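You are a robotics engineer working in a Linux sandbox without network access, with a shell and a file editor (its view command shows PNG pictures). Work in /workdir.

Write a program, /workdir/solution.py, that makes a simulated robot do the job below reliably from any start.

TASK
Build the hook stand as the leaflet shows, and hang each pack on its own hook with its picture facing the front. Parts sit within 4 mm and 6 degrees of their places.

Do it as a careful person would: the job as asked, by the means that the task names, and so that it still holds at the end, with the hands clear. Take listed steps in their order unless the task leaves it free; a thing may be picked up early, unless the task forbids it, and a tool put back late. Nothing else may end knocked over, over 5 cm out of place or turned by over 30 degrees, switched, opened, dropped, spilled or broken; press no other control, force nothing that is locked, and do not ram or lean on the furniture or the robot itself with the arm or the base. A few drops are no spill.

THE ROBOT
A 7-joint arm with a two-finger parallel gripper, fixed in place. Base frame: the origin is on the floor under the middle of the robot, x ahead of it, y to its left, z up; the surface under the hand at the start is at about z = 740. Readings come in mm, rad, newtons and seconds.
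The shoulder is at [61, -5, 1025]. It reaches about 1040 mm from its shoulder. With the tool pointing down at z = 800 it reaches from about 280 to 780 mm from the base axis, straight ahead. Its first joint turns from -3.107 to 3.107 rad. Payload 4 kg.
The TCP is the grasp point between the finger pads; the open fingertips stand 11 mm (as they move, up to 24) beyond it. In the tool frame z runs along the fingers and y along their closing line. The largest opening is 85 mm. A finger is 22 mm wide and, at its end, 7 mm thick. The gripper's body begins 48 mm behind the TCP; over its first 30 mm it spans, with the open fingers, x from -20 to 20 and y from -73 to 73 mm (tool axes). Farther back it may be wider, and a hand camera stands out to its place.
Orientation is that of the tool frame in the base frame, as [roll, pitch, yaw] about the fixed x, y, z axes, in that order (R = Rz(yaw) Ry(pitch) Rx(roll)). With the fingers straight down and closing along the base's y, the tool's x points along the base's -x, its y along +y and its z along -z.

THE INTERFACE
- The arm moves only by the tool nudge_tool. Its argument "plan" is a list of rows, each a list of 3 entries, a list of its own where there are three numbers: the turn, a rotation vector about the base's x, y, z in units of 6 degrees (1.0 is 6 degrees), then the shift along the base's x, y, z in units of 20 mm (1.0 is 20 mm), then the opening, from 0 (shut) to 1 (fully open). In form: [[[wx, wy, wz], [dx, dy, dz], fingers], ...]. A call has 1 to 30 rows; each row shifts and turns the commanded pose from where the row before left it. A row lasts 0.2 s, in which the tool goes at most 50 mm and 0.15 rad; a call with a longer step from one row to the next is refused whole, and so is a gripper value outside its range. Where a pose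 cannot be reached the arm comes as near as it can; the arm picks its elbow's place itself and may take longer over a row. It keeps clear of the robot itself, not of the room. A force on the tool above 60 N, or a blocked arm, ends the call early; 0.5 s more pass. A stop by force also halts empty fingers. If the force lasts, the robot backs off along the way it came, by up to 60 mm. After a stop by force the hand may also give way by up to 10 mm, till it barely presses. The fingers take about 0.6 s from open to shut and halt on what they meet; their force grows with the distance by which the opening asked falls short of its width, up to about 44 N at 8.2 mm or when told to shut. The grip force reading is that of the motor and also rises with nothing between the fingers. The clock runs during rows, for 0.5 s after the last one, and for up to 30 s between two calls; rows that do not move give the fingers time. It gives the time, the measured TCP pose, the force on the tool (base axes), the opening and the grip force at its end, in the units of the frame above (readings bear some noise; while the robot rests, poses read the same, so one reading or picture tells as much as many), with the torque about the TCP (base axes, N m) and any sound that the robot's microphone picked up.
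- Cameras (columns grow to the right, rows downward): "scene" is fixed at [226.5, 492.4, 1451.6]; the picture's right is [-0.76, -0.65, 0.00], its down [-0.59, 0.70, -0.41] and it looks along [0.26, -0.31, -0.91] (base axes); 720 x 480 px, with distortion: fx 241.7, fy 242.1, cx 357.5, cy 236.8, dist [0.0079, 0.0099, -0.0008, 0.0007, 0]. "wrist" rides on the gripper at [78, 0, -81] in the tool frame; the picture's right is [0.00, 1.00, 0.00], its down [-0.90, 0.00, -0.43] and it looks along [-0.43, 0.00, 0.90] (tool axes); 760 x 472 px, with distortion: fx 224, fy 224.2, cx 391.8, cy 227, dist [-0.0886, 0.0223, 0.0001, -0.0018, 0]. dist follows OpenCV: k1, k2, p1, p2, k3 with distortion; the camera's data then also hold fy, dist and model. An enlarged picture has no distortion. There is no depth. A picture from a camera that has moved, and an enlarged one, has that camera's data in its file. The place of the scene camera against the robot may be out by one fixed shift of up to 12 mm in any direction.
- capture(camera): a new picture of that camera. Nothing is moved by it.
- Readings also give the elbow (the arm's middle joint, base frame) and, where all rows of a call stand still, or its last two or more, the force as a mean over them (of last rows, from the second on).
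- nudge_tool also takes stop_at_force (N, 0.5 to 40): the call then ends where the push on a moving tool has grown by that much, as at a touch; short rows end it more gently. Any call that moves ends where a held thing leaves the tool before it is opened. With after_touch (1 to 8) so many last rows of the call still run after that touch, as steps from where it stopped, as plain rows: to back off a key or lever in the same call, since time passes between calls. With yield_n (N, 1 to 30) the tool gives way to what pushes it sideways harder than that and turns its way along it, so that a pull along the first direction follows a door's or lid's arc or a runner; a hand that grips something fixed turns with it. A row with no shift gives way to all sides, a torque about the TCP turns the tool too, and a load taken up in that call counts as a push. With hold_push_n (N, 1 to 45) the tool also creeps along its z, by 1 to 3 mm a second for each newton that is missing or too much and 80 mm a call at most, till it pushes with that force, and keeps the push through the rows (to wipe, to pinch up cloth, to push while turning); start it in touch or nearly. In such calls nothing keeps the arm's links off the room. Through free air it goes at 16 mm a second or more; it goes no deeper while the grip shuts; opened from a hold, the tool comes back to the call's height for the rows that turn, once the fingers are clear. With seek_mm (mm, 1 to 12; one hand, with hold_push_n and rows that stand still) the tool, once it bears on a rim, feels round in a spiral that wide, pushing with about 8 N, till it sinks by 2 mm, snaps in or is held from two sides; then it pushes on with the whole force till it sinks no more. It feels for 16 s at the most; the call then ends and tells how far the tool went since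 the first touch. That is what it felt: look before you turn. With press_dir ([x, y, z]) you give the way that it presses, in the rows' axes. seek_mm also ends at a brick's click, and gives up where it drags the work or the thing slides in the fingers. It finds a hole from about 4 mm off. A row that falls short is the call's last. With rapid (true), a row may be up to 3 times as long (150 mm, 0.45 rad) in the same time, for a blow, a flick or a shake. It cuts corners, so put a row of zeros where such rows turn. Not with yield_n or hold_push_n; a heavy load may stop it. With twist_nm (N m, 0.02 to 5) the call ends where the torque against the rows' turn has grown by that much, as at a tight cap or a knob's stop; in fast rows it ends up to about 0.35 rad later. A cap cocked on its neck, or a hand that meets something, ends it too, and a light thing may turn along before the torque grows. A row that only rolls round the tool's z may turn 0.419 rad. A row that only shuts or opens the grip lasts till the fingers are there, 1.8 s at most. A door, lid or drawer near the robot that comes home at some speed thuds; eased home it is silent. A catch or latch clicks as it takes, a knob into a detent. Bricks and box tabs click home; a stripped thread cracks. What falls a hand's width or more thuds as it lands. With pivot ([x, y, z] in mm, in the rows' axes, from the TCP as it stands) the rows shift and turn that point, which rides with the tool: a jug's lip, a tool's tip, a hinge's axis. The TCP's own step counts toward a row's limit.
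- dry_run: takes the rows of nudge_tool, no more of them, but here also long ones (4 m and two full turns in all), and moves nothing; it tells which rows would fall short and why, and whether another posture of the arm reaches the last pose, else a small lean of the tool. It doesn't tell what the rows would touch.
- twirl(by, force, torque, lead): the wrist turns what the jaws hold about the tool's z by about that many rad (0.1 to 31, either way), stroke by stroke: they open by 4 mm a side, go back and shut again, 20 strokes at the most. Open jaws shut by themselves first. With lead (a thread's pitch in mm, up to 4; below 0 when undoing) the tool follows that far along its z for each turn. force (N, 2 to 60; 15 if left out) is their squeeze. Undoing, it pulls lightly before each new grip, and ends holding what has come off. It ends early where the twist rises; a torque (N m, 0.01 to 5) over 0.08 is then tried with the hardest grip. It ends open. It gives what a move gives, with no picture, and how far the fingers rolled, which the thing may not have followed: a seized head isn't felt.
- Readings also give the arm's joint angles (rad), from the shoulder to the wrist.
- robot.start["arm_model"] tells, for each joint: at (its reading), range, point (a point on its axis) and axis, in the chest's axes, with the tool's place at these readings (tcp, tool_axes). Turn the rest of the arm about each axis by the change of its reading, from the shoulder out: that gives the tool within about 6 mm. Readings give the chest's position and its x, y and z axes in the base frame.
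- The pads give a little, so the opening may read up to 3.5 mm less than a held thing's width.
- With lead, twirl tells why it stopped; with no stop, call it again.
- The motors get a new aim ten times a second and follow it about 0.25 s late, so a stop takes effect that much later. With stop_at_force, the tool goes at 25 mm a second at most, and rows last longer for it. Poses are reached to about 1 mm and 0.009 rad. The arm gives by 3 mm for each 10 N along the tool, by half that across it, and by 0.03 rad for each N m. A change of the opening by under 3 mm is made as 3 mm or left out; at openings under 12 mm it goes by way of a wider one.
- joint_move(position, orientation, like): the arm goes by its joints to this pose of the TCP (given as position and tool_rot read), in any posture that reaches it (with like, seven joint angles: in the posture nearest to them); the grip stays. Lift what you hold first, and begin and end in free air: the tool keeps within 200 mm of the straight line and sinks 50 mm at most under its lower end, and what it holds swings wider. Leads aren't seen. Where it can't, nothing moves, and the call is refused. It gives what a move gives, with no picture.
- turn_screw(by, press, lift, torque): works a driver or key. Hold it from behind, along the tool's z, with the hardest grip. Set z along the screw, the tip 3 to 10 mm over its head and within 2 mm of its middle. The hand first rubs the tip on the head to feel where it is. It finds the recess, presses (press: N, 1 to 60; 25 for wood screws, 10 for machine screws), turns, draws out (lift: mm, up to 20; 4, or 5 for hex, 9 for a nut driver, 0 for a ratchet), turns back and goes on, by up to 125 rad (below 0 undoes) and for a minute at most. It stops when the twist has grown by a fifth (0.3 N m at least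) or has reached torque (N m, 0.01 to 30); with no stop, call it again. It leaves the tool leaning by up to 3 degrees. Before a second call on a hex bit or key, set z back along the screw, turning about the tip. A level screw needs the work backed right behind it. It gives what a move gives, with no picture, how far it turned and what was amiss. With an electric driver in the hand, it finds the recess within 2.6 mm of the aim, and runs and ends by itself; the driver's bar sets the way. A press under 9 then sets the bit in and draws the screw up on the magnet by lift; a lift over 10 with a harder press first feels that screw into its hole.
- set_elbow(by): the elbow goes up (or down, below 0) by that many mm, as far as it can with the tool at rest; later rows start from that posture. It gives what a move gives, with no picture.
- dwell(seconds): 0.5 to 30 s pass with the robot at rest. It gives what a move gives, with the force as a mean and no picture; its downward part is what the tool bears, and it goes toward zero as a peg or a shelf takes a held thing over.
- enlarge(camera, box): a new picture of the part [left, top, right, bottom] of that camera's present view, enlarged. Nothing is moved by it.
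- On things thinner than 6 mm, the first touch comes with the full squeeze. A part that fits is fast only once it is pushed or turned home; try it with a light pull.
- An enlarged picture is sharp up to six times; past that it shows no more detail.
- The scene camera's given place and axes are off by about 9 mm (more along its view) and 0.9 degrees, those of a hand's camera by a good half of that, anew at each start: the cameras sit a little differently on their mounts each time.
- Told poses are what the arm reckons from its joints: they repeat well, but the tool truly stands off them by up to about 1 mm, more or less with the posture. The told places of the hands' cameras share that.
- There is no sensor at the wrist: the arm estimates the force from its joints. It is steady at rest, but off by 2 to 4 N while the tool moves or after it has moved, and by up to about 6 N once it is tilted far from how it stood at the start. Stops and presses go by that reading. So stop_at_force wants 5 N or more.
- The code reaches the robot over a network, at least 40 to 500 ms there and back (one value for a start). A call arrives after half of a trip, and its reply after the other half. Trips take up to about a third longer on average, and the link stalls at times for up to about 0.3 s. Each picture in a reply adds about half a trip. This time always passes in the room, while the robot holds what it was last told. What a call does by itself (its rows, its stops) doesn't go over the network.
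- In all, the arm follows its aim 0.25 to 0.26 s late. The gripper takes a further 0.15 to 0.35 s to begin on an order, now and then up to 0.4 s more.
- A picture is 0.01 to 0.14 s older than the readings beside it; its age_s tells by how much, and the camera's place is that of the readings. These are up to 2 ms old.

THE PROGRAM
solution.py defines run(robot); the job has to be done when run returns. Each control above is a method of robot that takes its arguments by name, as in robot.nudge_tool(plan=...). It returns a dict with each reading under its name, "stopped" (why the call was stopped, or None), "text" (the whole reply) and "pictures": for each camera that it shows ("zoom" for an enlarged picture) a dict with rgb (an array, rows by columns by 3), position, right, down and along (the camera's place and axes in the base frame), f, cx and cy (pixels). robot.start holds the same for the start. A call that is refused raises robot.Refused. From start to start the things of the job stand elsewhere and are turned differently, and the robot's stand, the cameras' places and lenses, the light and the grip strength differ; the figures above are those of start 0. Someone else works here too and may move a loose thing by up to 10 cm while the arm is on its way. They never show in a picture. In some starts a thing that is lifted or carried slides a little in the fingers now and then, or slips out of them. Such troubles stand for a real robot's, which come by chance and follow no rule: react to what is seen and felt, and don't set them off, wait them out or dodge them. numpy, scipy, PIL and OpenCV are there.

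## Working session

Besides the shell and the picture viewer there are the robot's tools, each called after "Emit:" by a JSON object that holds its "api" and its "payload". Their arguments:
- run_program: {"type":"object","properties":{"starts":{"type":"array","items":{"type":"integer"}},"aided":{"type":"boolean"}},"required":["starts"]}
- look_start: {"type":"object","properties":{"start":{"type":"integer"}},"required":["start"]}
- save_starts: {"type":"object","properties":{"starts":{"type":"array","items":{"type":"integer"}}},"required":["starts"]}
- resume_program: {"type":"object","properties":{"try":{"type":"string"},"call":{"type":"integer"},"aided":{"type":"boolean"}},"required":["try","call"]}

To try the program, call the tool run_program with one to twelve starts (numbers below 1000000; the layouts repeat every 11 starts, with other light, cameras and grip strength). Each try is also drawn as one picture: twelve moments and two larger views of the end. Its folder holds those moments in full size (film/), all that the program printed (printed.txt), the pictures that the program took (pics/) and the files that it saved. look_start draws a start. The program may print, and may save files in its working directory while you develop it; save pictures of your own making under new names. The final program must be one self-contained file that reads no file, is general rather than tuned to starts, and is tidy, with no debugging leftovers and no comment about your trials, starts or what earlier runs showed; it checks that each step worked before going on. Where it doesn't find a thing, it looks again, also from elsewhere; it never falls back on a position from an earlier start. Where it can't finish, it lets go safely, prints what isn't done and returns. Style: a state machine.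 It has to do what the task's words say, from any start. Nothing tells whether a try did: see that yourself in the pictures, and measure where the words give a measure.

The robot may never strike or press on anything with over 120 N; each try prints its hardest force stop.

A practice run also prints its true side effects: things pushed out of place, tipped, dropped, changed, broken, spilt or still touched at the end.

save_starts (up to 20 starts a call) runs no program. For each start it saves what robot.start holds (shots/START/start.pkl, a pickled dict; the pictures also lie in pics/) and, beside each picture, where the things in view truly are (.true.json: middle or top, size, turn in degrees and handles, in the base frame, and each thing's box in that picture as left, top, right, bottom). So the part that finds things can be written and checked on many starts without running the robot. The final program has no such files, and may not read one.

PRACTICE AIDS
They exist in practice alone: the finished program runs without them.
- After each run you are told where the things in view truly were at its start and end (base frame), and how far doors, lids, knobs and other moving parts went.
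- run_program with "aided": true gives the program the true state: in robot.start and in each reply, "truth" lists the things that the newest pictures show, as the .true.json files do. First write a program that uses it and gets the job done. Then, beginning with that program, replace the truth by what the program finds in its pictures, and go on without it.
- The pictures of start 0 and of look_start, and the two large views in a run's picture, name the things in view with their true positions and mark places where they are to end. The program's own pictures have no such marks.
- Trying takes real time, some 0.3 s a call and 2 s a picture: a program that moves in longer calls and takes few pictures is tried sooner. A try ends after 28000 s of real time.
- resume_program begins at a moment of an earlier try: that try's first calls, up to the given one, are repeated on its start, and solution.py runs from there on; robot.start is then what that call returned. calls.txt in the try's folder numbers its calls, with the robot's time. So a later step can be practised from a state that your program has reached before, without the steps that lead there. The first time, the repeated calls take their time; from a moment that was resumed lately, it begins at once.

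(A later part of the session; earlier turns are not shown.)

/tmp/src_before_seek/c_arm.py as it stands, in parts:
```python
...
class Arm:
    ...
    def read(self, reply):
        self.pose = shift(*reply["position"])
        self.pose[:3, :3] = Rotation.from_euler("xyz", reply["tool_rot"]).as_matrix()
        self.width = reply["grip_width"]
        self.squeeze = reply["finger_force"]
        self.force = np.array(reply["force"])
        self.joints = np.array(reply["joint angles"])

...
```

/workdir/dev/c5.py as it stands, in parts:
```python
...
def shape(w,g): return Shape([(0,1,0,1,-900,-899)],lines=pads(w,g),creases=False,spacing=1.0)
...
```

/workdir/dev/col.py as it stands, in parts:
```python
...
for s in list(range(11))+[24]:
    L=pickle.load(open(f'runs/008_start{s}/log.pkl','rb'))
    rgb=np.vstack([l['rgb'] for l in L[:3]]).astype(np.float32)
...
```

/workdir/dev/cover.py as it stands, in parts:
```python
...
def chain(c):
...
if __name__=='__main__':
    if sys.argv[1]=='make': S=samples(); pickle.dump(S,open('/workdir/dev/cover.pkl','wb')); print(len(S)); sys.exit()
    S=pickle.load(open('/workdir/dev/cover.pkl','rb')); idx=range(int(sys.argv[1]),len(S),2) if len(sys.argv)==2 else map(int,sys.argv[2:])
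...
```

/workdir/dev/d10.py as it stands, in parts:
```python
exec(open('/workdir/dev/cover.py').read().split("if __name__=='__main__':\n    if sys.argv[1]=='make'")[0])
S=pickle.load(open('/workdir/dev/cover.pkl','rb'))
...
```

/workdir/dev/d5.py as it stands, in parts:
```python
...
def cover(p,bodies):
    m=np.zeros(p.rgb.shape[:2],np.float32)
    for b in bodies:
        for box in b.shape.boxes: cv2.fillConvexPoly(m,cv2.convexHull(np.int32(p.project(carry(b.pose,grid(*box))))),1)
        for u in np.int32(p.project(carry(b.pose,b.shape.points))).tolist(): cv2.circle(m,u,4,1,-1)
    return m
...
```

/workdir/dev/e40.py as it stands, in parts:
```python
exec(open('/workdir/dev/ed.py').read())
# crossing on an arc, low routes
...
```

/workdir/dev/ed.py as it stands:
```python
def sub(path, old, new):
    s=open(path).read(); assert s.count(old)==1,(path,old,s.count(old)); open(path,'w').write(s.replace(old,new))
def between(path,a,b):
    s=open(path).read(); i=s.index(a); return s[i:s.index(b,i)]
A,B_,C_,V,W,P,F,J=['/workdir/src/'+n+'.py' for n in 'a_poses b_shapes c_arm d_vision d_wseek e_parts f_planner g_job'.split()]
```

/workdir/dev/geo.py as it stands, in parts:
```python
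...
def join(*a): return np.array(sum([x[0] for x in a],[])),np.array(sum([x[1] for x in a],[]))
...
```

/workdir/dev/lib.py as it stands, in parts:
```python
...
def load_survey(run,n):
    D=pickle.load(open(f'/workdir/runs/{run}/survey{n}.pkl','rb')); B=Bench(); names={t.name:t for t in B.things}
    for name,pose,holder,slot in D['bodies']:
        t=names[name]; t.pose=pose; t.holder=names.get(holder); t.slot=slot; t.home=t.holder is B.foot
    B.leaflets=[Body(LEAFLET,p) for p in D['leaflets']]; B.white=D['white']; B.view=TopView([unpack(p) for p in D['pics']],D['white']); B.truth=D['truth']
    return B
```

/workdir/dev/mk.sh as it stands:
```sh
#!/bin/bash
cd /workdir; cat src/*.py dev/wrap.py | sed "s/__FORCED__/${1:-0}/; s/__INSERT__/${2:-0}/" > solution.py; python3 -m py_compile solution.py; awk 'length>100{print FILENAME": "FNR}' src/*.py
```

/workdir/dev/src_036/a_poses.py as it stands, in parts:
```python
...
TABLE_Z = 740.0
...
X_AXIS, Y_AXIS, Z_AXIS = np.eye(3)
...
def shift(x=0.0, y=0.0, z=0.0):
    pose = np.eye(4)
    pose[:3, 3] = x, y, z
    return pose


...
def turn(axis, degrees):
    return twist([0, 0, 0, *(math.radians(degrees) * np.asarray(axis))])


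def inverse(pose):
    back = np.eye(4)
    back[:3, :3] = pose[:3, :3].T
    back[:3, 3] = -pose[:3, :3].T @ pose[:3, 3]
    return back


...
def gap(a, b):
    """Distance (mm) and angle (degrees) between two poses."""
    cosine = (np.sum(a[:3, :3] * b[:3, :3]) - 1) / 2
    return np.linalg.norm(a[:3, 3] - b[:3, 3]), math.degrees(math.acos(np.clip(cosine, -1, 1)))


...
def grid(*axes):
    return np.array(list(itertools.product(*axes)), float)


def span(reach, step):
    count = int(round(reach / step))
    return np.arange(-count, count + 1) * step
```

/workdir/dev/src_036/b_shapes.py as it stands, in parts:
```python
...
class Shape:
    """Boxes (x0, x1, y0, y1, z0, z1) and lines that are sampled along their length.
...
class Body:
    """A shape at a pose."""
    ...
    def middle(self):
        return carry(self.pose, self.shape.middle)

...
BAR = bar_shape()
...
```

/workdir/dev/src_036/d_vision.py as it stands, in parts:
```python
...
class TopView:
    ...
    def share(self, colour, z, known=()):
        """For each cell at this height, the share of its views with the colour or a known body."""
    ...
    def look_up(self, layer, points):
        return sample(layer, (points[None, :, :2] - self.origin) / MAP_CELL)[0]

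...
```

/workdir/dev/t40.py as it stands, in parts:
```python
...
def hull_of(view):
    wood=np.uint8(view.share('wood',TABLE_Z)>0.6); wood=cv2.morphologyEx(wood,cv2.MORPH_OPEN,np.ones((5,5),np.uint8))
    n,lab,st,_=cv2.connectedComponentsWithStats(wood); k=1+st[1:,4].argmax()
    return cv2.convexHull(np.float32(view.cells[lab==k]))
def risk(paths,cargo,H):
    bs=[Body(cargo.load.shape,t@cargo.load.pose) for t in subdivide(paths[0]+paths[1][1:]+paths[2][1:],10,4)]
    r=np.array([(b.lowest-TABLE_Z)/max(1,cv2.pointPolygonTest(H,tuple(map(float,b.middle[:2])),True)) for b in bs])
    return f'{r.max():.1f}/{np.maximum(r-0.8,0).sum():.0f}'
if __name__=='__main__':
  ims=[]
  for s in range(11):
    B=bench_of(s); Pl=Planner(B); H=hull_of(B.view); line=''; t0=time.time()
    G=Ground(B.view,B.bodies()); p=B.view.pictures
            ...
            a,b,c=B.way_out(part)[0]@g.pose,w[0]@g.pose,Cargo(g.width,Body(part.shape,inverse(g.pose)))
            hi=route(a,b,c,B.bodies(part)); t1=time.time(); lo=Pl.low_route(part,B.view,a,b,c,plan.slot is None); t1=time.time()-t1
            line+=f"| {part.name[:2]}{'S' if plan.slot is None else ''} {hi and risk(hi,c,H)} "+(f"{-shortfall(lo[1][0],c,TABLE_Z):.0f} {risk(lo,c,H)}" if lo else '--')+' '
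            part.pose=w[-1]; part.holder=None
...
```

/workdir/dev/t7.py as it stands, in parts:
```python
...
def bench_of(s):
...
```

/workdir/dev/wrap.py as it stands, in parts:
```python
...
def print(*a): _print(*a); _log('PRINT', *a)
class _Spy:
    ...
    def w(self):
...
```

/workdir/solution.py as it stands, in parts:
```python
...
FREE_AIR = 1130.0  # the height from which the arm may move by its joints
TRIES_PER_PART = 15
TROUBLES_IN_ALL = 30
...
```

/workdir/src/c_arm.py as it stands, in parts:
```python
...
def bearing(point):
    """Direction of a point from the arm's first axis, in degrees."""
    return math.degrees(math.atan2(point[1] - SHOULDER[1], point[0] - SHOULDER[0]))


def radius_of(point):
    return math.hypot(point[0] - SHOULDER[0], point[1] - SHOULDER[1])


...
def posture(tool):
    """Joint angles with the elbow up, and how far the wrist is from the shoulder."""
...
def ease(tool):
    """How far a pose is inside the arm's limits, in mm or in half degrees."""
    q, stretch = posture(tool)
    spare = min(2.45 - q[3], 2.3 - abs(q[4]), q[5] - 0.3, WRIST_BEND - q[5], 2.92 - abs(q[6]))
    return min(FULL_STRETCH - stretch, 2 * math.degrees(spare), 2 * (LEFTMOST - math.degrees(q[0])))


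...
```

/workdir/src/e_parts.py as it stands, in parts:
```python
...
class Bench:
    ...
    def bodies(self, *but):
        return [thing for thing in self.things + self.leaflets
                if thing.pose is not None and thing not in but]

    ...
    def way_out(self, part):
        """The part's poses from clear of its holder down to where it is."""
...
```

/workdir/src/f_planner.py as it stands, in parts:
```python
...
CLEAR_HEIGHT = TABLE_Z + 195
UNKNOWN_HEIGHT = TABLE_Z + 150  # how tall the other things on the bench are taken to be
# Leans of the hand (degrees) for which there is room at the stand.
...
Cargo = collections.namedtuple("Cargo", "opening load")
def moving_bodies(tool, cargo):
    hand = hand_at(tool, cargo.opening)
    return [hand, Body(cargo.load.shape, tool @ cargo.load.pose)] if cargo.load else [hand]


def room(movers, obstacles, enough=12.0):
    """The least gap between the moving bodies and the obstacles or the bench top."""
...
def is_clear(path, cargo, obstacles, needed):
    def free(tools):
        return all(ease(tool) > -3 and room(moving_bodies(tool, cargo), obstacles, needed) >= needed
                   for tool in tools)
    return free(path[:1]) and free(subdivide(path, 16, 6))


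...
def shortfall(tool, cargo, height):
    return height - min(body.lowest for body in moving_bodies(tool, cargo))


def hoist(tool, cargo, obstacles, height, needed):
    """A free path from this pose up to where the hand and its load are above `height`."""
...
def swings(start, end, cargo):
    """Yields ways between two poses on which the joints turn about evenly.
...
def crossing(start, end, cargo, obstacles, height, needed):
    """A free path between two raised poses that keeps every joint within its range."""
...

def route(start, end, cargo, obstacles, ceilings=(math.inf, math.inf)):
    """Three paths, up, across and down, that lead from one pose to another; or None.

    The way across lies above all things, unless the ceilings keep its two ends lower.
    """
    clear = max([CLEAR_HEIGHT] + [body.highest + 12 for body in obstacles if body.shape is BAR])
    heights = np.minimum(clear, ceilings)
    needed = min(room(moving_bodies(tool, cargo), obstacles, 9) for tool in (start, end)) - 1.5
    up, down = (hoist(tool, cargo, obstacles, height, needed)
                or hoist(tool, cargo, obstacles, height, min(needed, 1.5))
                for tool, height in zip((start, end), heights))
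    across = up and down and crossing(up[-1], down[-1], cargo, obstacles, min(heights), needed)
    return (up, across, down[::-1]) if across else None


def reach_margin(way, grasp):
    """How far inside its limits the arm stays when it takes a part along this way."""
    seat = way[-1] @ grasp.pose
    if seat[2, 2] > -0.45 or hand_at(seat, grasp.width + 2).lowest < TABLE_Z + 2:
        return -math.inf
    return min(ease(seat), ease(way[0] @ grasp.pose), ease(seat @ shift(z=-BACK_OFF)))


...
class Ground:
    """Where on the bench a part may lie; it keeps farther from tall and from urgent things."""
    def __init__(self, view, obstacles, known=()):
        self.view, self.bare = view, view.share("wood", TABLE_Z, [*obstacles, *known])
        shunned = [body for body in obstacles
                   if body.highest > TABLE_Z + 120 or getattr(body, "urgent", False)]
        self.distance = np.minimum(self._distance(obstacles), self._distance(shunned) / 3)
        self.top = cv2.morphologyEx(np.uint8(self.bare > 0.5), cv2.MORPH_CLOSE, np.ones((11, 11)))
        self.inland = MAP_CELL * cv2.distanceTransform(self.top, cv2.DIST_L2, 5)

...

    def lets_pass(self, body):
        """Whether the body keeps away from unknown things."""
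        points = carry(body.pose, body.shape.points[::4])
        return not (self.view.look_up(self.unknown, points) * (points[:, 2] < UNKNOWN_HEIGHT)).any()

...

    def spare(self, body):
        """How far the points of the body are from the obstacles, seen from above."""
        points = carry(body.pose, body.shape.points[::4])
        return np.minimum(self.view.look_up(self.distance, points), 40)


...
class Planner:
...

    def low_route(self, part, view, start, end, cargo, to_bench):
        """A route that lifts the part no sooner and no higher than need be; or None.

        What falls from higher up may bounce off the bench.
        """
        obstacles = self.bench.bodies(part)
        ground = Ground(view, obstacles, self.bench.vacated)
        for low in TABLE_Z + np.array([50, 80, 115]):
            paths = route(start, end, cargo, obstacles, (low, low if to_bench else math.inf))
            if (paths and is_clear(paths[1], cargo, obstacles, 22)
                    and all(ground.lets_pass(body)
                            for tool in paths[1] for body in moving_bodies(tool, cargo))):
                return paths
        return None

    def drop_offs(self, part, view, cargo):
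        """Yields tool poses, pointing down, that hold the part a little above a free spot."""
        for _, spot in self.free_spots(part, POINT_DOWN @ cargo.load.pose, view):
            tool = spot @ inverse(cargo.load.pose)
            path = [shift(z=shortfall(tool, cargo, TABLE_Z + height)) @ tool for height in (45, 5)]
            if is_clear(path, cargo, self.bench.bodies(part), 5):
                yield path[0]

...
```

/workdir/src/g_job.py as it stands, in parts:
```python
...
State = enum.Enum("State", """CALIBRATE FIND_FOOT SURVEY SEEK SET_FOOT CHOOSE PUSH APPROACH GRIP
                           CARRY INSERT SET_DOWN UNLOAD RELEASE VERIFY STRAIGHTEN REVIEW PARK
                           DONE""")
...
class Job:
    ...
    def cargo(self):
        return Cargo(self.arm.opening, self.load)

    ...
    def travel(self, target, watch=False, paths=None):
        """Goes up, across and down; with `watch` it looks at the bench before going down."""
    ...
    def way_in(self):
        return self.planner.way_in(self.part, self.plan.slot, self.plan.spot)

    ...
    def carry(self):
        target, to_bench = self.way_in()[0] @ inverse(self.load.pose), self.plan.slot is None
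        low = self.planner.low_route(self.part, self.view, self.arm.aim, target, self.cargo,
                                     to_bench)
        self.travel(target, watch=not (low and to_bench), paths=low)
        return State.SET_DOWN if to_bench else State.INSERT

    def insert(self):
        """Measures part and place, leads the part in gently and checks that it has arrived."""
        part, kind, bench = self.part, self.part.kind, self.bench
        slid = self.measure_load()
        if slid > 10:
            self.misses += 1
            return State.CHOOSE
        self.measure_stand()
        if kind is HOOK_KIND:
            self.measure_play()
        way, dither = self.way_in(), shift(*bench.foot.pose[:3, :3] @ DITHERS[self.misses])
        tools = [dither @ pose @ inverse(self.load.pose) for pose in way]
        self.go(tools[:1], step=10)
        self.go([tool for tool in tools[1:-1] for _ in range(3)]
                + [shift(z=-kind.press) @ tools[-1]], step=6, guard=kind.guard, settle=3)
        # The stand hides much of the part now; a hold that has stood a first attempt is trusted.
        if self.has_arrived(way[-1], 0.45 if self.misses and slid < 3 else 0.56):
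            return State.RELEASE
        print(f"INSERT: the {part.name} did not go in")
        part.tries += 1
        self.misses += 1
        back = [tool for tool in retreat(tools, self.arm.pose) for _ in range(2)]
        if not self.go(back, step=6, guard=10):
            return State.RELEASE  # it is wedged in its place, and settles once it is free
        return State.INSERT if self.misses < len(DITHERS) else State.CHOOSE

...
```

View /workdir/v/a.jpg

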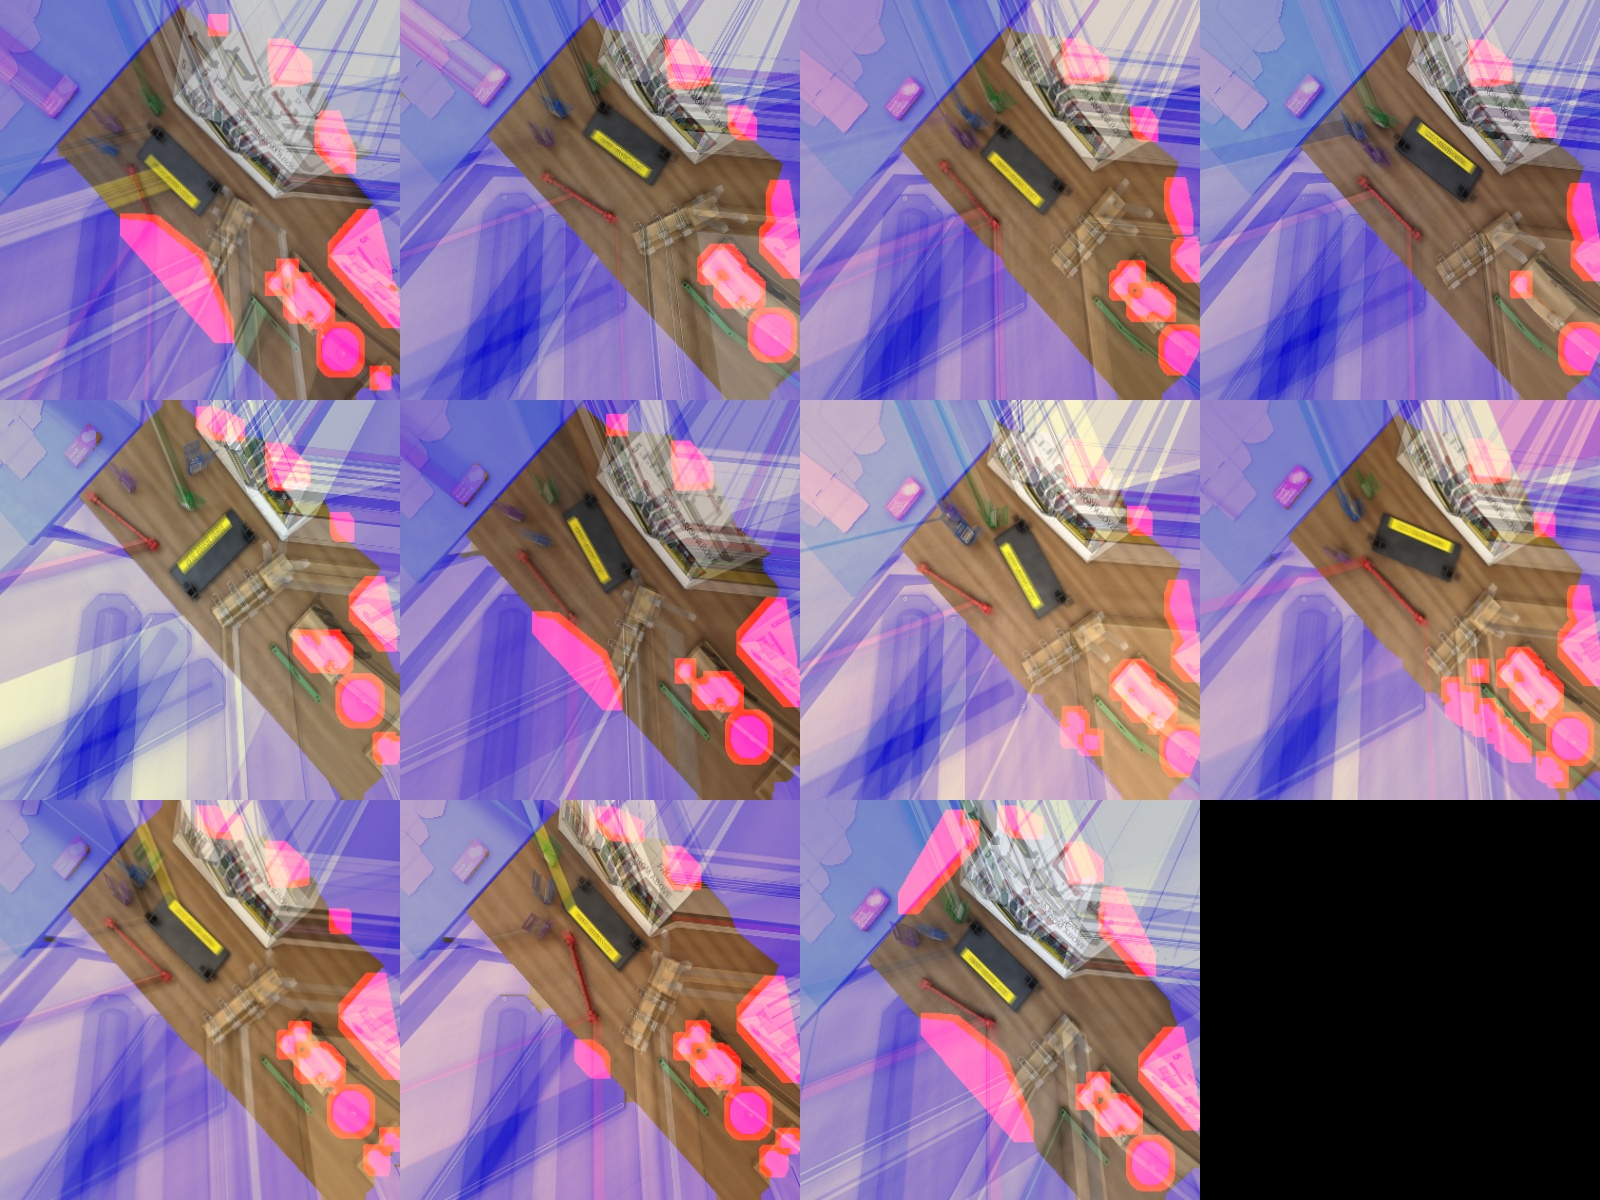

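```bash
cd /workdir; cat > dev/e41.py <<'EOF'
exec(open('/workdir/dev/ed.py').read())
sub(F, between(F,'def route(','def reach_margin('), '''def route(start, end, cargo, obstacles, height=None):
    """Three paths, up, across and down, that lead from one pose to another; or None.

    The way across lies above all things, unless another height is given.
    """
    height = height or max([CLEAR_HEIGHT]
                           + [body.highest + 12 for body in obstacles if body.shape is BAR])
    needed = min(room(moving_bodies(tool, cargo), obstacles, 9) for tool in (start, end)) - 1.5
    up, down = (hoist(tool, cargo, obstacles, height, needed)
                or hoist(tool, cargo, obstacles, height, min(needed, 1.5)) for tool in (start, end))
    across = up and down and crossing(up[-1], down[-1], cargo, obstacles, height, needed)
    return (up, across, down[::-1]) if across else None


''')
sub(F, between(F,'    def low_route(','    def drop_offs('), '''    def low_route(self, part, view, start, end, cargo):
        """A route from one spot of the bench to another that keeps the part low; or None."""
        obstacles = self.bench.bodies(part)
        ground = Ground(view, obstacles, self.bench.vacated)
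        routes = (route(start, end, cargo, obstacles, height) for height in LOW_HEIGHTS)
        return next((paths for paths in routes if paths and ground.lets_pass(paths[1], cargo)), None)

    def inland_route(self, part, view, start, end, cargo):
        """A route on which the part leaves the edge of the bench as it rises; or None."""
        obstacles = self.bench.bodies(part)
        ground = Ground(view, obstacles, self.bench.vacated)

        def merit(tool):
            safety = ground.safety(Body(part.shape, tool @ cargo.load.pose), 200)
            return safety - gap(start, tool)[0] / 4 - gap(tool, end)[0] / 8

        above = shift(z=max(0, shortfall(start, cargo, CLEAR_HEIGHT))) @ start
        tops = [shift(*offset) @ above for offset in grid(span(150, 30), span(150, 30))]
        tops = sorted((top for top in tops if merit(top) > merit(above) + 15), key=merit)
        ups = [hoist(start, cargo, obstacles, height, 3) for height in LOW_HEIGHTS]
        for top, up in itertools.product(tops[::-1], filter(None, ups)):
            paths = ground.lets_pass([top, up[-1]], cargo) and route(top, end, cargo, obstacles)
            if paths:
                return up + paths[0], *paths[1:]
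        return None

''')
sub(F, between(F,'    def lets_pass(','    def spare('), '''    def lets_pass(self, path, cargo):
        """Whether the hand and its load keep well away from all things on this path."""
        def meets_unknown(body):
            points = carry(body.pose, body.shape.points[::4])
            return (self.view.look_up(self.unknown, points) * (points[:, 2] < UNKNOWN_HEIGHT)).any()

        return is_clear(path, cargo, self.obstacles, 18) and not any(
            meets_unknown(body)
            for tool in subdivide(path, 20, 10) for body in moving_bodies(tool, cargo))

    def safety(self, body, enough=130):
        """How far the body is from the edge of the bench and from unknown things."""
        return min(self.view.look_up(self.inland, body.middle[None])[0], enough)

''')
sub(F, '''        self.view, self.bare = view, view.share("wood", TABLE_Z, [*obstacles, *known])
''','''        self.view, self.obstacles = view, obstacles
        self.bare = view.share("wood", TABLE_Z, [*obstacles, *known])
''')
sub(F, '''UNKNOWN_HEIGHT =''','''LOW_HEIGHTS = TABLE_Z + np.array([45, 75, 125])  # what falls from higher up may bounce far
UNKNOWN_HEIGHT =''')
sub(J, between(J,'        target, to_bench = self.way_in()','    def insert('), '''        """Takes the part to its goal so that, should it slip, it is likely to stay on the bench."""
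        target, to_bench = self.way_in()[0] @ inverse(self.load.pose), self.plan.slot is None
        journey = self.part, self.view, self.arm.aim, target, self.cargo
        low = to_bench and self.planner.low_route(*journey)
        self.travel(target, watch=not low, paths=low or self.planner.inland_route(*journey))
        return State.SET_DOWN if to_bench else State.INSERT

''')
sub('/workdir/dev/t40.py', "lo=Pl.low_route(part,B.view,a,b,c,plan.slot is None)","lo=plan.slot is None and Pl.low_route(part,B.view,a,b,c) or Pl.inland_route(part,B.view,a,b,c)")
sub('/workdir/dev/t40.py', '''{-shortfall(lo[1][0],c,TABLE_Z):.0f} {risk(lo,c,H)}"''','''>{risk(lo,c,H)} {t1:.0f}s"''')
sub('/workdir/dev/t40.py', "B=bench_of(s); Pl","B=bench_of(s) if len(sys.argv)<2 else load_survey(*RUNS[s]); Pl")
sub('/workdir/dev/t40.py', "if __name__=='__main__':\n  ims","RUNS={}\nfor f in sorted(glob.glob('/workdir/runs/0[23]*/survey1?.pkl')): RUNS[int(f.split('start')[-1].split('/')[0])%11]=(f.split('/')[-2],int(f[-6:-4]))\nif __name__=='__main__':\n  ims")
EOF
python3 dev/e41.py; bash dev/mk.sh; export OMP_NUM_THREADS=1; timeout 560 python3 dev/t40.py new
```

```text
src/f_planner.py: 355
0 | po 0.9/1 -- | po 0.7/0 -- | cr 2.3/39 >1.5/9 0s | ho 2.5/34 >1.0/6 0s | ho 1.5/13 >0.9/2 0s | ho 1.0/4 >0.9/3 0s | gr 1.3/11 >1.1/5 0s | bl 1.6/42 >1.2/14 0s | pu 2.1/30 >1.1/11 0s  4
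1 | po 0.8/0 -- | po 0.8/0 -- | cr 2.4/36 >0.9/3 0s | ho 1.3/11 >0.9/3 0s | ho 1.0/3 -- | ho 0.8/0 -- | pu 1.5/21 >0.9/7 0s | grS 2.1/27 >2.1/21 0s | gr 2.1/26 >1.0/6 0s | blS 2.1/35 >0.8/0 0s | bl 2.1/28 >1.1/8 0s  5
2 | po 0.9/2 >0.9/2 0s | po 1.0/1 >0.8/0 0s | cr 3.0/51 >1.2/6 0s | ho 1.3/10 >0.8/1 0s | ho 1.0/3 >0.9/0 0s | ho 0.8/0 >0.8/0 0s | pu 1.5/21 >1.1/12 0s | bl 1.7/26 >1.1/12 0s | grS 1.5/21 >1.3/20 1s | gr 1.2/18 >1.1/9 0s  7
3 | po 0.8/0 -- | po 0.9/1 -- | cr 2.4/24 >0.9/3 0s | ho 2.1/19 >0.9/2 0s | ho 1.3/7 >0.9/1 0s | ho 0.9/1 -- | gr 1.5/11 >1.0/3 0s | bl 2.0/23 >1.3/10 0s | puS 2.1/35 >0.6/0 0s | pu 2.1/23 >1.4/10 0s  9
4 | po 1.0/3 >1.0/3 0s | po 2.8/31 >2.8/33 0s | cr 3.7/67 >1.1/11 0s | ho 1.9/18 >1.0/5 0s | ho 1.7/14 >1.7/10 0s | ho 1.0/2 >1.0/3 0s | grS 1.8/15 >0.4/0 0s | gr 1.8/23 >1.0/7 0s | puS 1.9/33 >0.5/0 0s | pu 1.9/38 >1.7/19 0s | blS 2.0/27 >0.6/0 0s | bl 1.6/21 >1.2/12 0s  4
5 | po 0.8/0 -- | po 1.1/5 -- | cr 2.4/30 >1.5/9 0s | ho 2.6/31 >1.0/5 0s | ho 1.5/11 >0.9/1 0s | ho 1.1/3 >1.0/1 0s | gr 1.4/14 >0.9/2 0s | bl 1.2/9 >1.0/4 0s | pu 2.5/31 >0.9/5 0s  2
6 | po 0.9/0 -- | po 1.1/6 -- | cr 4.3/68 >1.0/6 0s | ho 2.8/36 >1.1/5 0s | ho 1.5/12 >0.9/2 0s | ho 1.1/4 >1.0/2 0s | gr 1.2/8 >1.0/4 0s | bl 1.5/25 >0.9/7 0s | pu 3.7/65 >1.1/22 0s  2
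7 | po 0.8/0 >0.8/0 0s | po 1.2/4 >1.2/5 0s | cr 1.5/9 >1.0/5 0s | ho 2.1/19 >1.0/3 0s | ho 1.3/8 >0.9/1 0s | ho 0.9/3 >0.9/3 0s | pu 2.3/23 >1.2/6 0s | bl 1.8/21 >1.1/5 0s | grS 1.9/52 >1.6/39 0s | gr 1.6/12 >1.0/2 0s  3
8 | po 1.1/3 -- | po 1.1/4 -- | cr 2.5/28 >1.6/11 0s | ho 2.0/26 >1.3/8 0s | ho 1.3/8 >0.9/2 0s | ho 0.9/2 -- | pu 1.5/13 >1.1/6 0s | grS 1.5/17 >1.1/7 0s | gr 0.9/1 -- | blS 1.6/24 >1.0/10 0s | bl 0.9/0 --  7
9 | po 0.7/0 >0.8/0 0s | po 1.3/10 -- | cr 1.5/15 >1.0/3 0s | ho 1.5/11 >0.9/2 0s | ho 1.1/3 >1.0/1 0s | ho 1.0/2 >1.0/1 0s | pu 1.4/16 >1.0/4 0s | bl 1.1/5 >0.9/2 0s | grS 2.2/39 >0.5/0 0s | gr 1.6/22 >1.0/7 0s  3
10 | po 1.1/6 -- | po 0.9/0 -- | cr 1.6/17 >1.0/4 0s | ho 2.0/22 >0.9/1 0s | ho 1.3/7 >0.9/1 0s | ho 0.9/1 -- | gr 1.6/14 >1.1/7 0s | pu 3.0/40 >1.9/16 0s | bl 1.7/23 >0.9/4 0s  2
```

```bash
cd /workdir; python3 - <<'EOF'
exec(open('/workdir/dev/ed.py').read())
sub(F,'''        return next((paths for paths in routes if paths and ground.lets_pass(paths[1], cargo)), None)
''','''        return next((way for way in routes if way and ground.lets_pass(way[1], cargo)), None)
''')
EOF
bash dev/mk.sh; python3 - <<'EOF'
import json,glob
f=sorted(glob.glob('/workdir/shots/3/pics/*.true.json')+glob.glob('/workdir/shots/3/*.true.json'))
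print(f)
for t in json.load(open(f[0])) if isinstance(json.load(open(f[0])),list) else json.load(open(f[0])).get('things',[]): print({k:v for k,v in t.items() if k not in('box','handles')})
EOF
ls shots
```

```text
['/workdir/shots/3/pics/000_scene.true.json', '/workdir/shots/3/pics/000_wrist.true.json']
{'name': 'stand foot', 'centre': [460.0, 511.0, 761.0], 'size': [260.0, 110.0, 42.0], 'yaw': 145.0, 'tilt': 0, 'foot_top_z': [740.0, 782.0]}
{'name': 'square post', 'centre': [673.0, 322.0, 823.0], 'size': [15.0, 15.0, 150.0], 'yaw': -56.0, 'tilt': 0, 'foot_top_z': [748.0, 898.0]}
{'name': 'square post', 'centre': [633.0, 295.0, 823.0], 'size': [15.0, 15.0, 150.0], 'yaw': -56.0, 'tilt': 0, 'foot_top_z': [748.0, 898.0]}
{'name': 'crossbar', 'centre': [309.0, 375.0, 752.0], 'size': [254.0, 24.0, 25.0], 'yaw': -41.0, 'tilt': 0, 'foot_top_z': [740.0, 765.0]}
{'name': 'loop hook', 'centre': [582.0, 277.0, 771.0], 'size': [26.0, 76.0, 32.0], 'yaw': -146.0, 'tilt': 1, 'foot_top_z': [754.0, 788.0]}
{'name': 'bag clip pack', 'centre': [202.0, 590.0, 792.0], 'size': [46.0, 22.0, 104.0], 'yaw': -68.0, 'tilt': 0, 'foot_top_z': [740.0, 844.0]}
{'name': 'loop hook', 'centre': [534.0, 245.0, 771.0], 'size': [26.0, 76.0, 32.0], 'yaw': -146.0, 'tilt': 1, 'foot_top_z': [754.0, 788.0]}
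{'name': 'jar label pack', 'centre': [279.0, 615.0, 792.0], 'size': [46.0, 22.0, 104.0], 'yaw': -25.0, 'tilt': 0, 'foot_top_z': [740.0, 844.0]}
{'name': 'loop hook', 'centre': [486.0, 213.0, 771.0], 'size': [26.0, 76.0, 32.0], 'yaw': -146.0, 'tilt': 1, 'foot_top_z': [754.0, 788.0]}
{'name': 'drying sachet pack', 'centre': [266.0, 523.0, 792.0], 'size': [46.0, 22.0, 104.0], 'yaw': -61.0, 'tilt': 0, 'foot_top_z': [740.0, 844.0]}
{'name': 'hook block', 'centre': [579.0, 259.0, 762.0], 'size': [265.0, 65.0, 45.0], 'yaw': -146.0, 'tilt': 0, 'foot_top_z': [740.0, 785.0]}
{'name': 'sale flash', 'centre': [740.0, 146.0, 783.0], 'size': [84.0, 3.0, 73.0], 'yaw': -45.0, 'tilt': 0, 'foot_top_z': [747.0, 820.0]}
0
1
10
11
12
13
14
15
16
17
18
19
2
20
21
22
23
24
25
26
27
28
29
3
30
4
5
6
7
8
9
```

```bash
cd /workdir; cat > dev/t41.py <<'EOF'
exec(open('/workdir/dev/cover.py').read().split("if __name__=='__main__':\n    if sys")[0])
exec(open('/workdir/dev/t40.py').read().split("\n",1)[1].split("RUNS={}")[0])
def strangers(s):
    T={}
    for f in glob.glob(f'/workdir/runs/0[23]*/survey1?.pkl'):
        if int(f.split('start')[-1].split('/')[0])%11==s:
            for t in pickle.load(open(f,'rb'))['truth'] or []: T[t['name'],round(t['centre'][0]/200)]=t
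    for l in pickle.load(open(f'runs/008_start{s}/log.pkl','rb')):
        for t in l['truth']: T[t['name'],round(t['centre'][0]/200)]=t
    out=[]
    for (n,_),t in T.items():
        if any(k in n for k in ('stand foot','square post','crossbar','loop hook',' pack','hook block','leaflet')) or t['foot_top_z'][0]<735 or t['tilt']>20: continue
        a,b,c=np.array(t['size'])/2; o=Body(Shape([(-a,a,-b,b,-c,c)],spacing=5.),shift(*t['centre'])@turn(Z_AXIS,t['yaw'])); o.name=n; out.append(o)
    return out
STR={};HULL={};CUR={}
def routes(B,part,plan,Pl):
    s=CUR['s']
    if s not in STR: STR[s]=strangers(s); HULL[s]=hull_of(B.view)
    g=plan.grasp; w=Pl.way_in(part,plan.slot,plan.spot); a,b,c=B.way_out(part)[0]@plan.twin@g.pose,w[0]@g.pose,Cargo(g.width,Body(part.shape,inverse(g.pose)))
    hi=route(a,b,c,B.bodies(part)); t0=time.time(); low=plan.slot is None and Pl.low_route(part,B.view,a,b,c); lo=low or Pl.inland_route(part,B.view,a,b,c); t0=time.time()-t0
    def near(p): return min(room(moving_bodies(t,c),STR[s],40) if min(x.lowest for x in moving_bodies(t,c))>TABLE_Z+37 else 40 for t in subdivide(p[0]+p[1][1:]+p[2][1:],15,6))
    return f"[{hi and risk(hi,c,HULL[s])}{'L' if low else 'I' if lo else '-'}{risk(lo,c,HULL[s]) if lo else ''} n{near(hi) if hi else -1:.0f}/{near(lo) if lo else 99:.0f} t{t0:.0f}]"
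S=pickle.load(open('/workdir/dev/cover.pkl','rb'))
for i in range(int(sys.argv[1]),len(S),2):
    c=S[i]; CUR['s']=c['s']
    if 'hook' in c['name'] or i%3==0: print(i,c['s'],c['name'],'>'.join(chain(c)),flush=True)
EOF
export OMP_NUM_THREADS=1; (python3 dev/t41.py 0 > /tmp/lo0.txt 2>&1 &) ; (python3 dev/t41.py 1 > /tmp/lo1.txt 2>&1 &); sleep 240; wc -l /tmp/lo?.txt; cat /tmp/lo?.txt | cut -c1-200 | head -50
```

```text
  22 /tmp/lo0.txt
  27 /tmp/lo1.txt
  49 total
0 0 post 1 fit[0.7/0- n40/99 t0]
6 0 crossbar down[1.2/7- n40/99 t0]>fit[1.2/6I0.9/2 n40/40 t0]
10 0 hook 3 push>down[1.8/20L1.1/2 n40/40 t0]>ho:fit[1.5/13- n40/99 t1]>ho:fit[1.0/4I0.8/0 n40/40 t0]>down[1.8/53I1.7/27 n40/40 t0]>down[3.5/79- n40/99 t1]>fit[3.5/47I2.2/15 n40/40 t0]
12 0 hook 2 down[1.8/38L0.7/0 n40/40 t0]>ho:fit[1.0/4I0.8/0 n40/40 t0]>down[1.8/53I1.7/27 n40/40 t0]>down[3.5/79- n40/99 t1]>fit[3.5/47I2.2/15 n40/40 t0]
14 0 hook 2 fit[1.4/7I0.9/2 n40/40 t0]
16 0 hook 1 fit[1.2/11I0.8/0 n40/40 t0]
18 0 green pack down[3.1/68- n40/99 t0]>fit[3.1/44I2.0/17 n40/40 t0]
24 0 purple pack down[1.9/27L1.2/5 n40/40 t0]>down[1.9/55L1.2/15 n40/40 t0]>fit[1.6/20I1.1/7 n40/40 t0]
30 1 post 2 fit[0.9/1I0.8/0 n40/40 t0]
36 1 hook 3 down[1.5/38- n40/99 t0]>ho:fit[1.0/3I0.9/2 n40/40 t0]>ho:fit[0.8/0I0.8/0 n40/40 t0]>down[1.7/34L0.4/0 n40/40 t0]>topple>down[2.0/66L0.5/0 n40/40 t0]>fit[2.0/23I1.0/4 n40/40 t0]
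38 1 hook 3 down[1.4/12L0.3/0 n40/40 t0]>ho:fit[1.0/3I0.9/2 n40/40 t0]>ho:fit[0.8/0I0.8/0 n40/40 t0]>down[2.1/33L0.5/0 n40/40 t0]>fit[2.1/35I1.3/7 n40/40 t0]
40 1 hook 2 fit[0.9/1- n40/99 t0]
42 1 hook 1 push>push>push>push>down[2.8/35L1.8/10 n40/40 t0]>down[2.8/99L1.9/21 n40/40 t0]>fit[2.1/39I0.9/2 n40/40 t0]
44 1 hook 1 push>down[1.9/37L0.7/0 n40/40 t0]>down[2.9/70L0.8/0 n40/40 t0]>topple>down[2.0/66L0.5/0 n40/40 t0]>fit[2.0/23I1.0/4 n40/40 t0]
48 1 purple pack down[1.5/40L0.3/0 n40/40 t0]>bl:fit[1.6/13I1.1/4 n40/40 t0]>fit[1.5/15I0.9/5 n40/40 t0]
54 2 post 1 push>fit[1.0/1- n40/99 t0]
60 2 crossbar down[3.0/106L0.7/0 n40/40 t0]>fit[195.0/1278I2.1/26 n40/40 t0]
64 2 hook 3 fit[1.1/7I0.9/3 n40/40 t0]
66 2 hook 2 down[1.6/11L0.4/0 n40/40 t0]>ho:fit[0.8/0I0.8/0 n40/40 t0]>down[3.6/94L1.5/15 n40/40 t0]>down[1.6/37L45.2/659 n40/40 t0]>fit[1.3/7I0.9/2 n40/40 t0]
68 2 hook 2 down[1.6/21L0.6/0 n40/40 t0]>ho:fit[0.8/0I0.8/0 n40/40 t0]>fit[1.6/15I0.9/3 n40/40 t0]
70 2 hook 1 down[1.4/6L0.3/0 n40/40 t0]>fit[1.4/16- n40/99 t0]
72 2 purple pack down[2.8/115L1.1/4 n40/40 t0]>bl:fit[1.8/27I1.1/11 n40/40 t0]>gr:down[1.5/23I1.4/15 n40/40 t0]>gr:fit[1.4/12I1.1/5 n40/40 t0]>down[2.8/67L1.1/4 n40/40 t0]>fit[1.4/10I1.1/3 n40/40 t0]
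3 0 post 2 fit[0.7/0I0.7/0 n9/9 t0]
9 0 hook 3 fit[2.5/36- n40/99 t0]
11 0 hook 3 fit[1.6/18- n17/99 t0]
13 0 hook 2 push>down[3.5/50I3.5/42 n40/40 t0]>ho:fit[1.0/4I0.8/0 n40/40 t0]>fit[3.5/49I2.2/15 n40/40 t0]
15 0 hook 1 down[2.0/29I2.0/20 n40/40 t0]>fit[2.0/31I1.0/5 n40/40 t0]
17 0 hook 1 fit[0.9/5I0.8/1 n40/40 t0]
21 0 blue pack fit[1.4/9I1.2/3 n40/40 t0]
27 1 post 1 fit[0.8/0- n40/99 t0]
33 1 crossbar down[2.0/41L1.3/8 n40/40 t0]>fit[1.3/16I0.9/5 n40/40 t0]
37 1 hook 3 fit[2.2/31I0.9/3 n40/40 t0]
39 1 hook 2 push>down[1.9/73L1.3/8 n40/40 t0]>ho:fit[0.8/0I0.8/0 n40/40 t0]>down[2.1/48L0.5/0 n40/40 t0]>fit[2.1/39I0.9/2 n40/40 t0]
41 1 hook 2 down[1.6/53L0.4/0 n40/40 t0]>ho:fit[0.8/0I0.8/0 n40/40 t0]>down[2.1/48L0.5/0 n40/40 t0]>fit[2.1/39I0.9/2 n40/40 t0]
43 1 hook 1 down[2.2/21L0.9/0 n40/40 t0]>down[6.5/115L0.6/0 n40/40 t0]>fit[2.1/26I0.9/2 n40/40 t0]
45 1 green pack push>ho:down[2.0/20- n40/99 t0]>ho:down[1.6/16- n40/99 t0]>ho:down[1.4/8- n40/99 t0]>cr:down[5.4/94- n40/99 t0]>po:down[2.5/59L1.1/5 n40/40 t0]>bl:down[1.6/16L0.6/0 n40/40 t0]>down[1.6
51 1 blue pack push>down[2.1/115L1.4/41 n40/40 t0]>fit[2.1/22I1.1/3 n40/40 t0]
57 2 post 2 push>down[1.6/8L0.4/0 n40/40 t0]>fit[1.7/32I1.1/7 n40/40 t0]
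63 2 hook 3 down[1.4/27L0.9/1 n40/40 t0]>ho:fit[0.9/2I0.9/2 n40/40 t0]>ho:fit[0.8/0I0.8/0 n40/40 t0]>fit[1.4/14I0.9/3 n40/40 t0]
65 2 hook 3 down[1.6/17L1.0/2 n40/40 t0]>ho:fit[0.9/2I0.9/2 n40/40 t0]>ho:fit[0.8/0I0.8/0 n40/40 t0]>down[3.6/95L1.5/15 n40/40 t0]>down[1.6/37L45.2/659 n40/40 t0]>fit[1.3/7I0.9/2 n40/40 t0]
67 2 hook 2 fit[1.0/4I0.8/1 n40/40 t0]
69 2 hook 1 down[1.3/18L45.1/830 n40/40 t0]>down[1.5/28L1.3/3 n40/40 t0]>topple>down[1.6/32L1.3/5 n40/40 t0]>fit[1.3/7I0.9/2 n40/40 t0]
71 2 hook 1 fit[0.8/0- n40/99 t0]
75 2 blue pack down[2.3/73L0.9/1 n40/40 t0]>gr:down[1.5/23I1.4/15 n40/40 t0]>gr:fit[1.4/12I1.1/5 n40/40 t0]>down[1.9/43L0.7/0 n40/40 t0]>fit[1.4/21I1.1/12 n40/40 t0]
81 3 post 1 down[1.3/7L2.0/19 n40/40 t0]>po:fit[0.8/0I0.8/0 n40/40 t0]>fit[1.6/37I1.3/18 n40/40 t0]
87 3 crossbar fit[2.6/30I1.0/4 n40/40 t0]
91 3 hook 3 down[1.6/11L1.0/1 n40/40 t0]>ho:fit[1.3/6I0.9/1 n40/40 t0]>ho:fit[0.9/1I0.9/1 n40/40 t0]>down[2.1/54L0.5/0 n40/40 t0]>fit[2.1/21I1.4/6 n40/40 t0]
93 3 hook 2 fit[1.3/10I1.3/9 n40/40 t0]
95 3 hook 2 push>ho:down[1.7/10- n40/99 t0]>cr:down[1.6/10- n40/99 t0]>down[1.4/10- n40/99 t0]>cr:fit[1.6/11I0.9/1 n40/40 t0]>ho:fit[1.7/11I0.9/0 n40/40 t0]>ho:fit[0.9/1I0.9/1 n40/40 t0]>down[2.0/53L0
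```

```bash
cd /workdir; cat > dev/t42.py <<'EOF'
exec(open('/workdir/dev/t41.py').read().split("def routes(")[0])
def routes(B,part,plan,Pl):
    g=plan.grasp; w=Pl.way_in(part,plan.slot,plan.spot); a,b,c=B.way_out(part)[0]@plan.twin@g.pose,w[0]@g.pose,Cargo(g.width,Body(part.shape,inverse(g.pose)))
    if plan.slot is None:
        lo=Pl.low_route(part,B.view,a,b,c); H=hull_of(B.view)
        if lo and float(risk(lo,c,H).split('/')[0])>10:
            for t in lo[1][::2]: print(round(bearing(t[:3,3])),round(radius_of(t[:3,3])),round(t[2,3]),t[:3,2].round(2),posture(t)[0].round(2),round(ease(t)))
            for k,tools in enumerate(swings(lo[1][0],lo[1][-1],c)): print(k,[round(ease(t)) for t in tools],[round(room(moving_bodies(shift(z=max(0,shortfall(t,c,785)))@t,c),B.bodies(part))) for t in tools])
    return ''
S=pickle.load(open('/workdir/dev/cover.pkl','rb'))
for i in (69,66): chain(S[i])
EOF
export OMP_NUM_THREADS=1; python3 dev/t42.py
```

```text
47 568 816 [ 0.24  0.6  -0.77] [ 0.64  0.71  0.    2.05 -2.14  0.41  2.63] 13
50 559 817 [ 0.15  0.61 -0.78] [ 0.66  0.7   0.    2.04 -1.95  0.43  2.34] 15
53 548 819 [ 0.07  0.61 -0.79] [ 0.68  0.69  0.    2.03 -1.75  0.45  2.05] 17
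56 533 822 [-0.01  0.59 -0.81] [ 0.71  0.67  0.    2.02 -1.54  0.47  1.74] 20
58 516 825 [-0.09  0.55 -0.83] [ 0.73  0.65  0.    2.01 -1.33  0.5   1.43] 23
61 497 829 [-0.16  0.5  -0.85] [ 0.76  0.63  0.    1.99 -1.13  0.55  1.14] 28
62 475 832 [-0.21  0.43 -0.87] [ 0.78  0.61  0.    1.98 -0.95  0.6   0.85] 34
63 453 836 [-0.26  0.36 -0.9 ] [ 0.81  0.59  0.    1.96 -0.78  0.66  0.59] 41
64 431 839 [-0.28  0.27 -0.92] [ 0.83  0.57  0.    1.95 -0.63  0.72  0.35] 48
64 409 841 [-0.29  0.17 -0.94] [ 0.86  0.56  0.    1.93 -0.49  0.77  0.11] 54
62 390 842 [-0.27  0.08 -0.96] [ 0.88  0.55  0.    1.92 -0.36  0.83 -0.1 ] 60
60 374 843 [-0.23 -0.02 -0.97] [ 0.91  0.54  0.    1.91 -0.23  0.87 -0.31] 62
57 363 843 [-0.18 -0.1  -0.98] [ 0.93  0.54  0.    1.9  -0.1   0.9  -0.52] 64
54 359 842 [-0.1  -0.18 -0.98] [ 0.95  0.55  0.    1.89  0.03  0.91 -0.72] 64
50 363 840 [-0.01 -0.24 -0.97] [ 0.98  0.56  0.    1.88  0.16  0.92 -0.93] 65
46 375 838 [ 0.09 -0.29 -0.95] [ 1.    0.58  0.    1.88  0.3   0.9  -1.16] 65
44 394 834 [ 0.2  -0.32 -0.93] [ 1.03  0.61  0.    1.88  0.45  0.88 -1.39] 65
41 419 829 [ 0.32 -0.32 -0.89] [ 1.05  0.64  0.    1.89  0.62  0.85 -1.65] 63
40 449 824 [ 0.44 -0.3  -0.85] [ 1.08  0.69  0.    1.89  0.81  0.82 -1.94] 59
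40 482 818 [ 0.55 -0.26 -0.8 ] [ 1.1   0.73  0.    1.89  1.01  0.8  -2.25] 57
0 [15, 17, 20, 24, 28, 32, 37, 42, 47, 53, 58, 64, 69, 74, 79, 83, 87, 91, 94, 94, 92, 91, 90, 89, 90, 91, 92, 94, 94, 91, 87, 83, 79, 74, 70, 66, 62, 59] [12, 12, 12, 12, 12, 12, 12, 12, 12, 11, 9, 8, 7, 5, 4, 3, 4, 5, 7, 9, 10, 12, 12, 12, 12, 12, 12, 12, 12, 12, 12, 12, 12, 12, 12, 12, 12, 12]
1 [14, 15, 16, 18, 19, 20, 21, 22, 23, 24, 25, 26, 27, 29, 30, 31, 32, 33, 34, 35, 36, 37, 39, 40, 41, 42, 43, 44, 45, 46, 47, 48, 50, 51, 52, 53, 54, 55] [12, 12, 12, 12, 12, 12, 12, 12, 12, 12, 12, 12, 12, 12, 12, 12, 12, 12, 12, 12, 12, 12, 12, 12, 12, 12, 12, 12, 12, 12, 12, 12, 12, 12, 12, 12, 12, 12]
2 [15, 17, 18, 20, 21, 22, 22, 23, 23, 23, 23, 23, 23, 22, 22, 21, 21, 21, 20, 20, 20, 21, 21, 22, 24, 26, 28, 30, 33, 35, 38, 41, 44, 46, 49, 51, 53, 55] [12, 12, 12, 12, 12, 12, 12, 12, 12, 12, 12, 12, 12, 12, 12, 12, 12, 12, 12, 12, 12, 12, 12, 12, 12, 12, 12, 12, 12, 12, 12, 12, 12, 12, 12, 12, 12, 12]
3 [16, 19, 21, 23, 24, 23, 20, 17, 15, 12, 10, 8, 7, 5, 4, 3, 2, 2, 1, 1, 2, 1, 0, 1, 3, 6, 9, 14, 18, 23, 27, 32, 36, 41, 45, 49, 52, 54] [12, 12, 12, 12, 12, 12, 12, 12, 12, 12, 12, 12, 12, 12, 12, 12, 12, 12, 12, 12, 12, 12, 12, 12, 12, 12, 12, 12, 12, 12, 12, 12, 12, 12, 12, 12, 12, 12]
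39 481 813 [-0.48  0.52 -0.71] [ 0.27  0.94  0.    1.52 -0.74  1.22  2.49] 49
40 418 820 [-0.55  0.24 -0.8 ] [ 0.38  0.85  0.    1.56 -0.47  1.25  2.21] 81
38 371 825 [-0.52 -0.04 -0.85] [ 0.49  0.8   0.    1.6  -0.22  1.27  1.98] 80
33 349 828 [-0.4  -0.3  -0.87] [0.6  0.76 0.   1.64 0.02 1.26 1.76] 82
29 353 829 [-0.2  -0.48 -0.85] [0.71 0.75 0.   1.69 0.26 1.21 1.56] 87
27 381 831 [ 0.05 -0.58 -0.81] [0.82 0.75 0.   1.74 0.49 1.15 1.34] 81
28 421 830 [ 0.31 -0.57 -0.76] [0.93 0.77 0.   1.79 0.74 1.07 1.1 ] 75
32 466 828 [ 0.54 -0.46 -0.7 ] [1.05 0.79 0.   1.85 1.   0.99 0.83] 69
39 508 825 [ 0.72 -0.27 -0.64] [1.16 0.82 0.   1.89 1.28 0.92 0.54] 64
0 [72, 67, 58, 50, 44, 41, 41, 44, 49, 57, 67, 78, 89, 91, 79] [12, 12, 12, 12, 12, 12, 12, 12, 12, 11, 0, 10, 12, 12, 12]
1 [63, 77, 91, 94, 93, 91, 88, 85, 83, 80, 77, 74, 72, 69, 66] [12, 12, 12, 12, 12, 12, 12, 12, 12, 12, 12, 12, 12, 12, 12]
2 [60, 72, 82, 75, 69, 64, 60, 57, 56, 56, 56, 57, 58, 60, 62] [12, 12, 12, 12, 12, 12, 12, 12, 12, 12, 12, 12, 12, 12, 12]
3 [57, 66, 65, 53, 43, 35, 30, 28, 28, 30, 34, 38, 43, 49, 56] [12, 12, 12, 12, 12, 12, 12, 12, 12, 12, 12, 12, 12, 12, 12]
```

```bash
cd /workdir; python3 - <<'EOF'
exec(open('/workdir/dev/ed.py').read())
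sub(F, between(F,'    def lets_pass(','    def safety('), '''    def lets_pass(self, path, cargo):
        """Whether on this path the load stays over the bench, and it and the hand clear of all."""
        def meets_unknown(body):
            points = carry(body.pose, body.shape.points[::4])
            return (self.view.look_up(self.unknown, points) * (points[:, 2] < UNKNOWN_HEIGHT)).any()

        if not is_clear(path, cargo, self.obstacles, 18):
            return False
        hands, loads = zip(*(moving_bodies(tool, cargo) for tool in subdivide(path, 20, 10)))
        safety = [self.safety(load) for load in loads]
        return (min(safety) > 0.6 * min(safety[0], safety[-1])
                and not any(map(meets_unknown, hands + loads)))

''')
EOF
bash dev/mk.sh; sleep 420; wc -l /tmp/lo?.txt; pgrep -f t41 | wc -l;  cat /tmp/lo?.txt | grep -o '\[[^]]*\]' | grep -v 'n40/40\|n40/99' | head -40
```

```text
   54 /tmp/lo0.txt
   73 /tmp/lo1.txt
  127 total
2
[0.7/0I0.7/0 n9/9 t0]
[1.6/18- n17/99 t0]
[1.8/32L1.2/4 n33/33 t0]
```

```bash
cd /workdir; sleep 300; wc -l /tmp/lo?.txt; cat /tmp/lo?.txt | grep -o '\[[^]]*\]' | grep -v 'n40/40\|n40/99' | head -40; cat /tmp/lo?.txt | grep -c 'NONE\|LOOP'; cat /tmp/lo?.txt | grep -o '\[[^]]*\]' | grep -o 't[0-9]*' | sort | uniq -c; pkill -f t41; bash dev/mk.sh 0.35 0; sed -i 's/^TRIES_PER_PART = 15/TRIES_PER_PART = 9/' solution.py
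```

```text
   77 /tmp/lo0.txt
   82 /tmp/lo1.txt
  159 total
[0.7/0I0.7/0 n9/9 t0]
[1.6/18- n17/99 t0]
[1.8/32L1.2/4 n33/33 t0]
0
    497 t0
     12 t1
```

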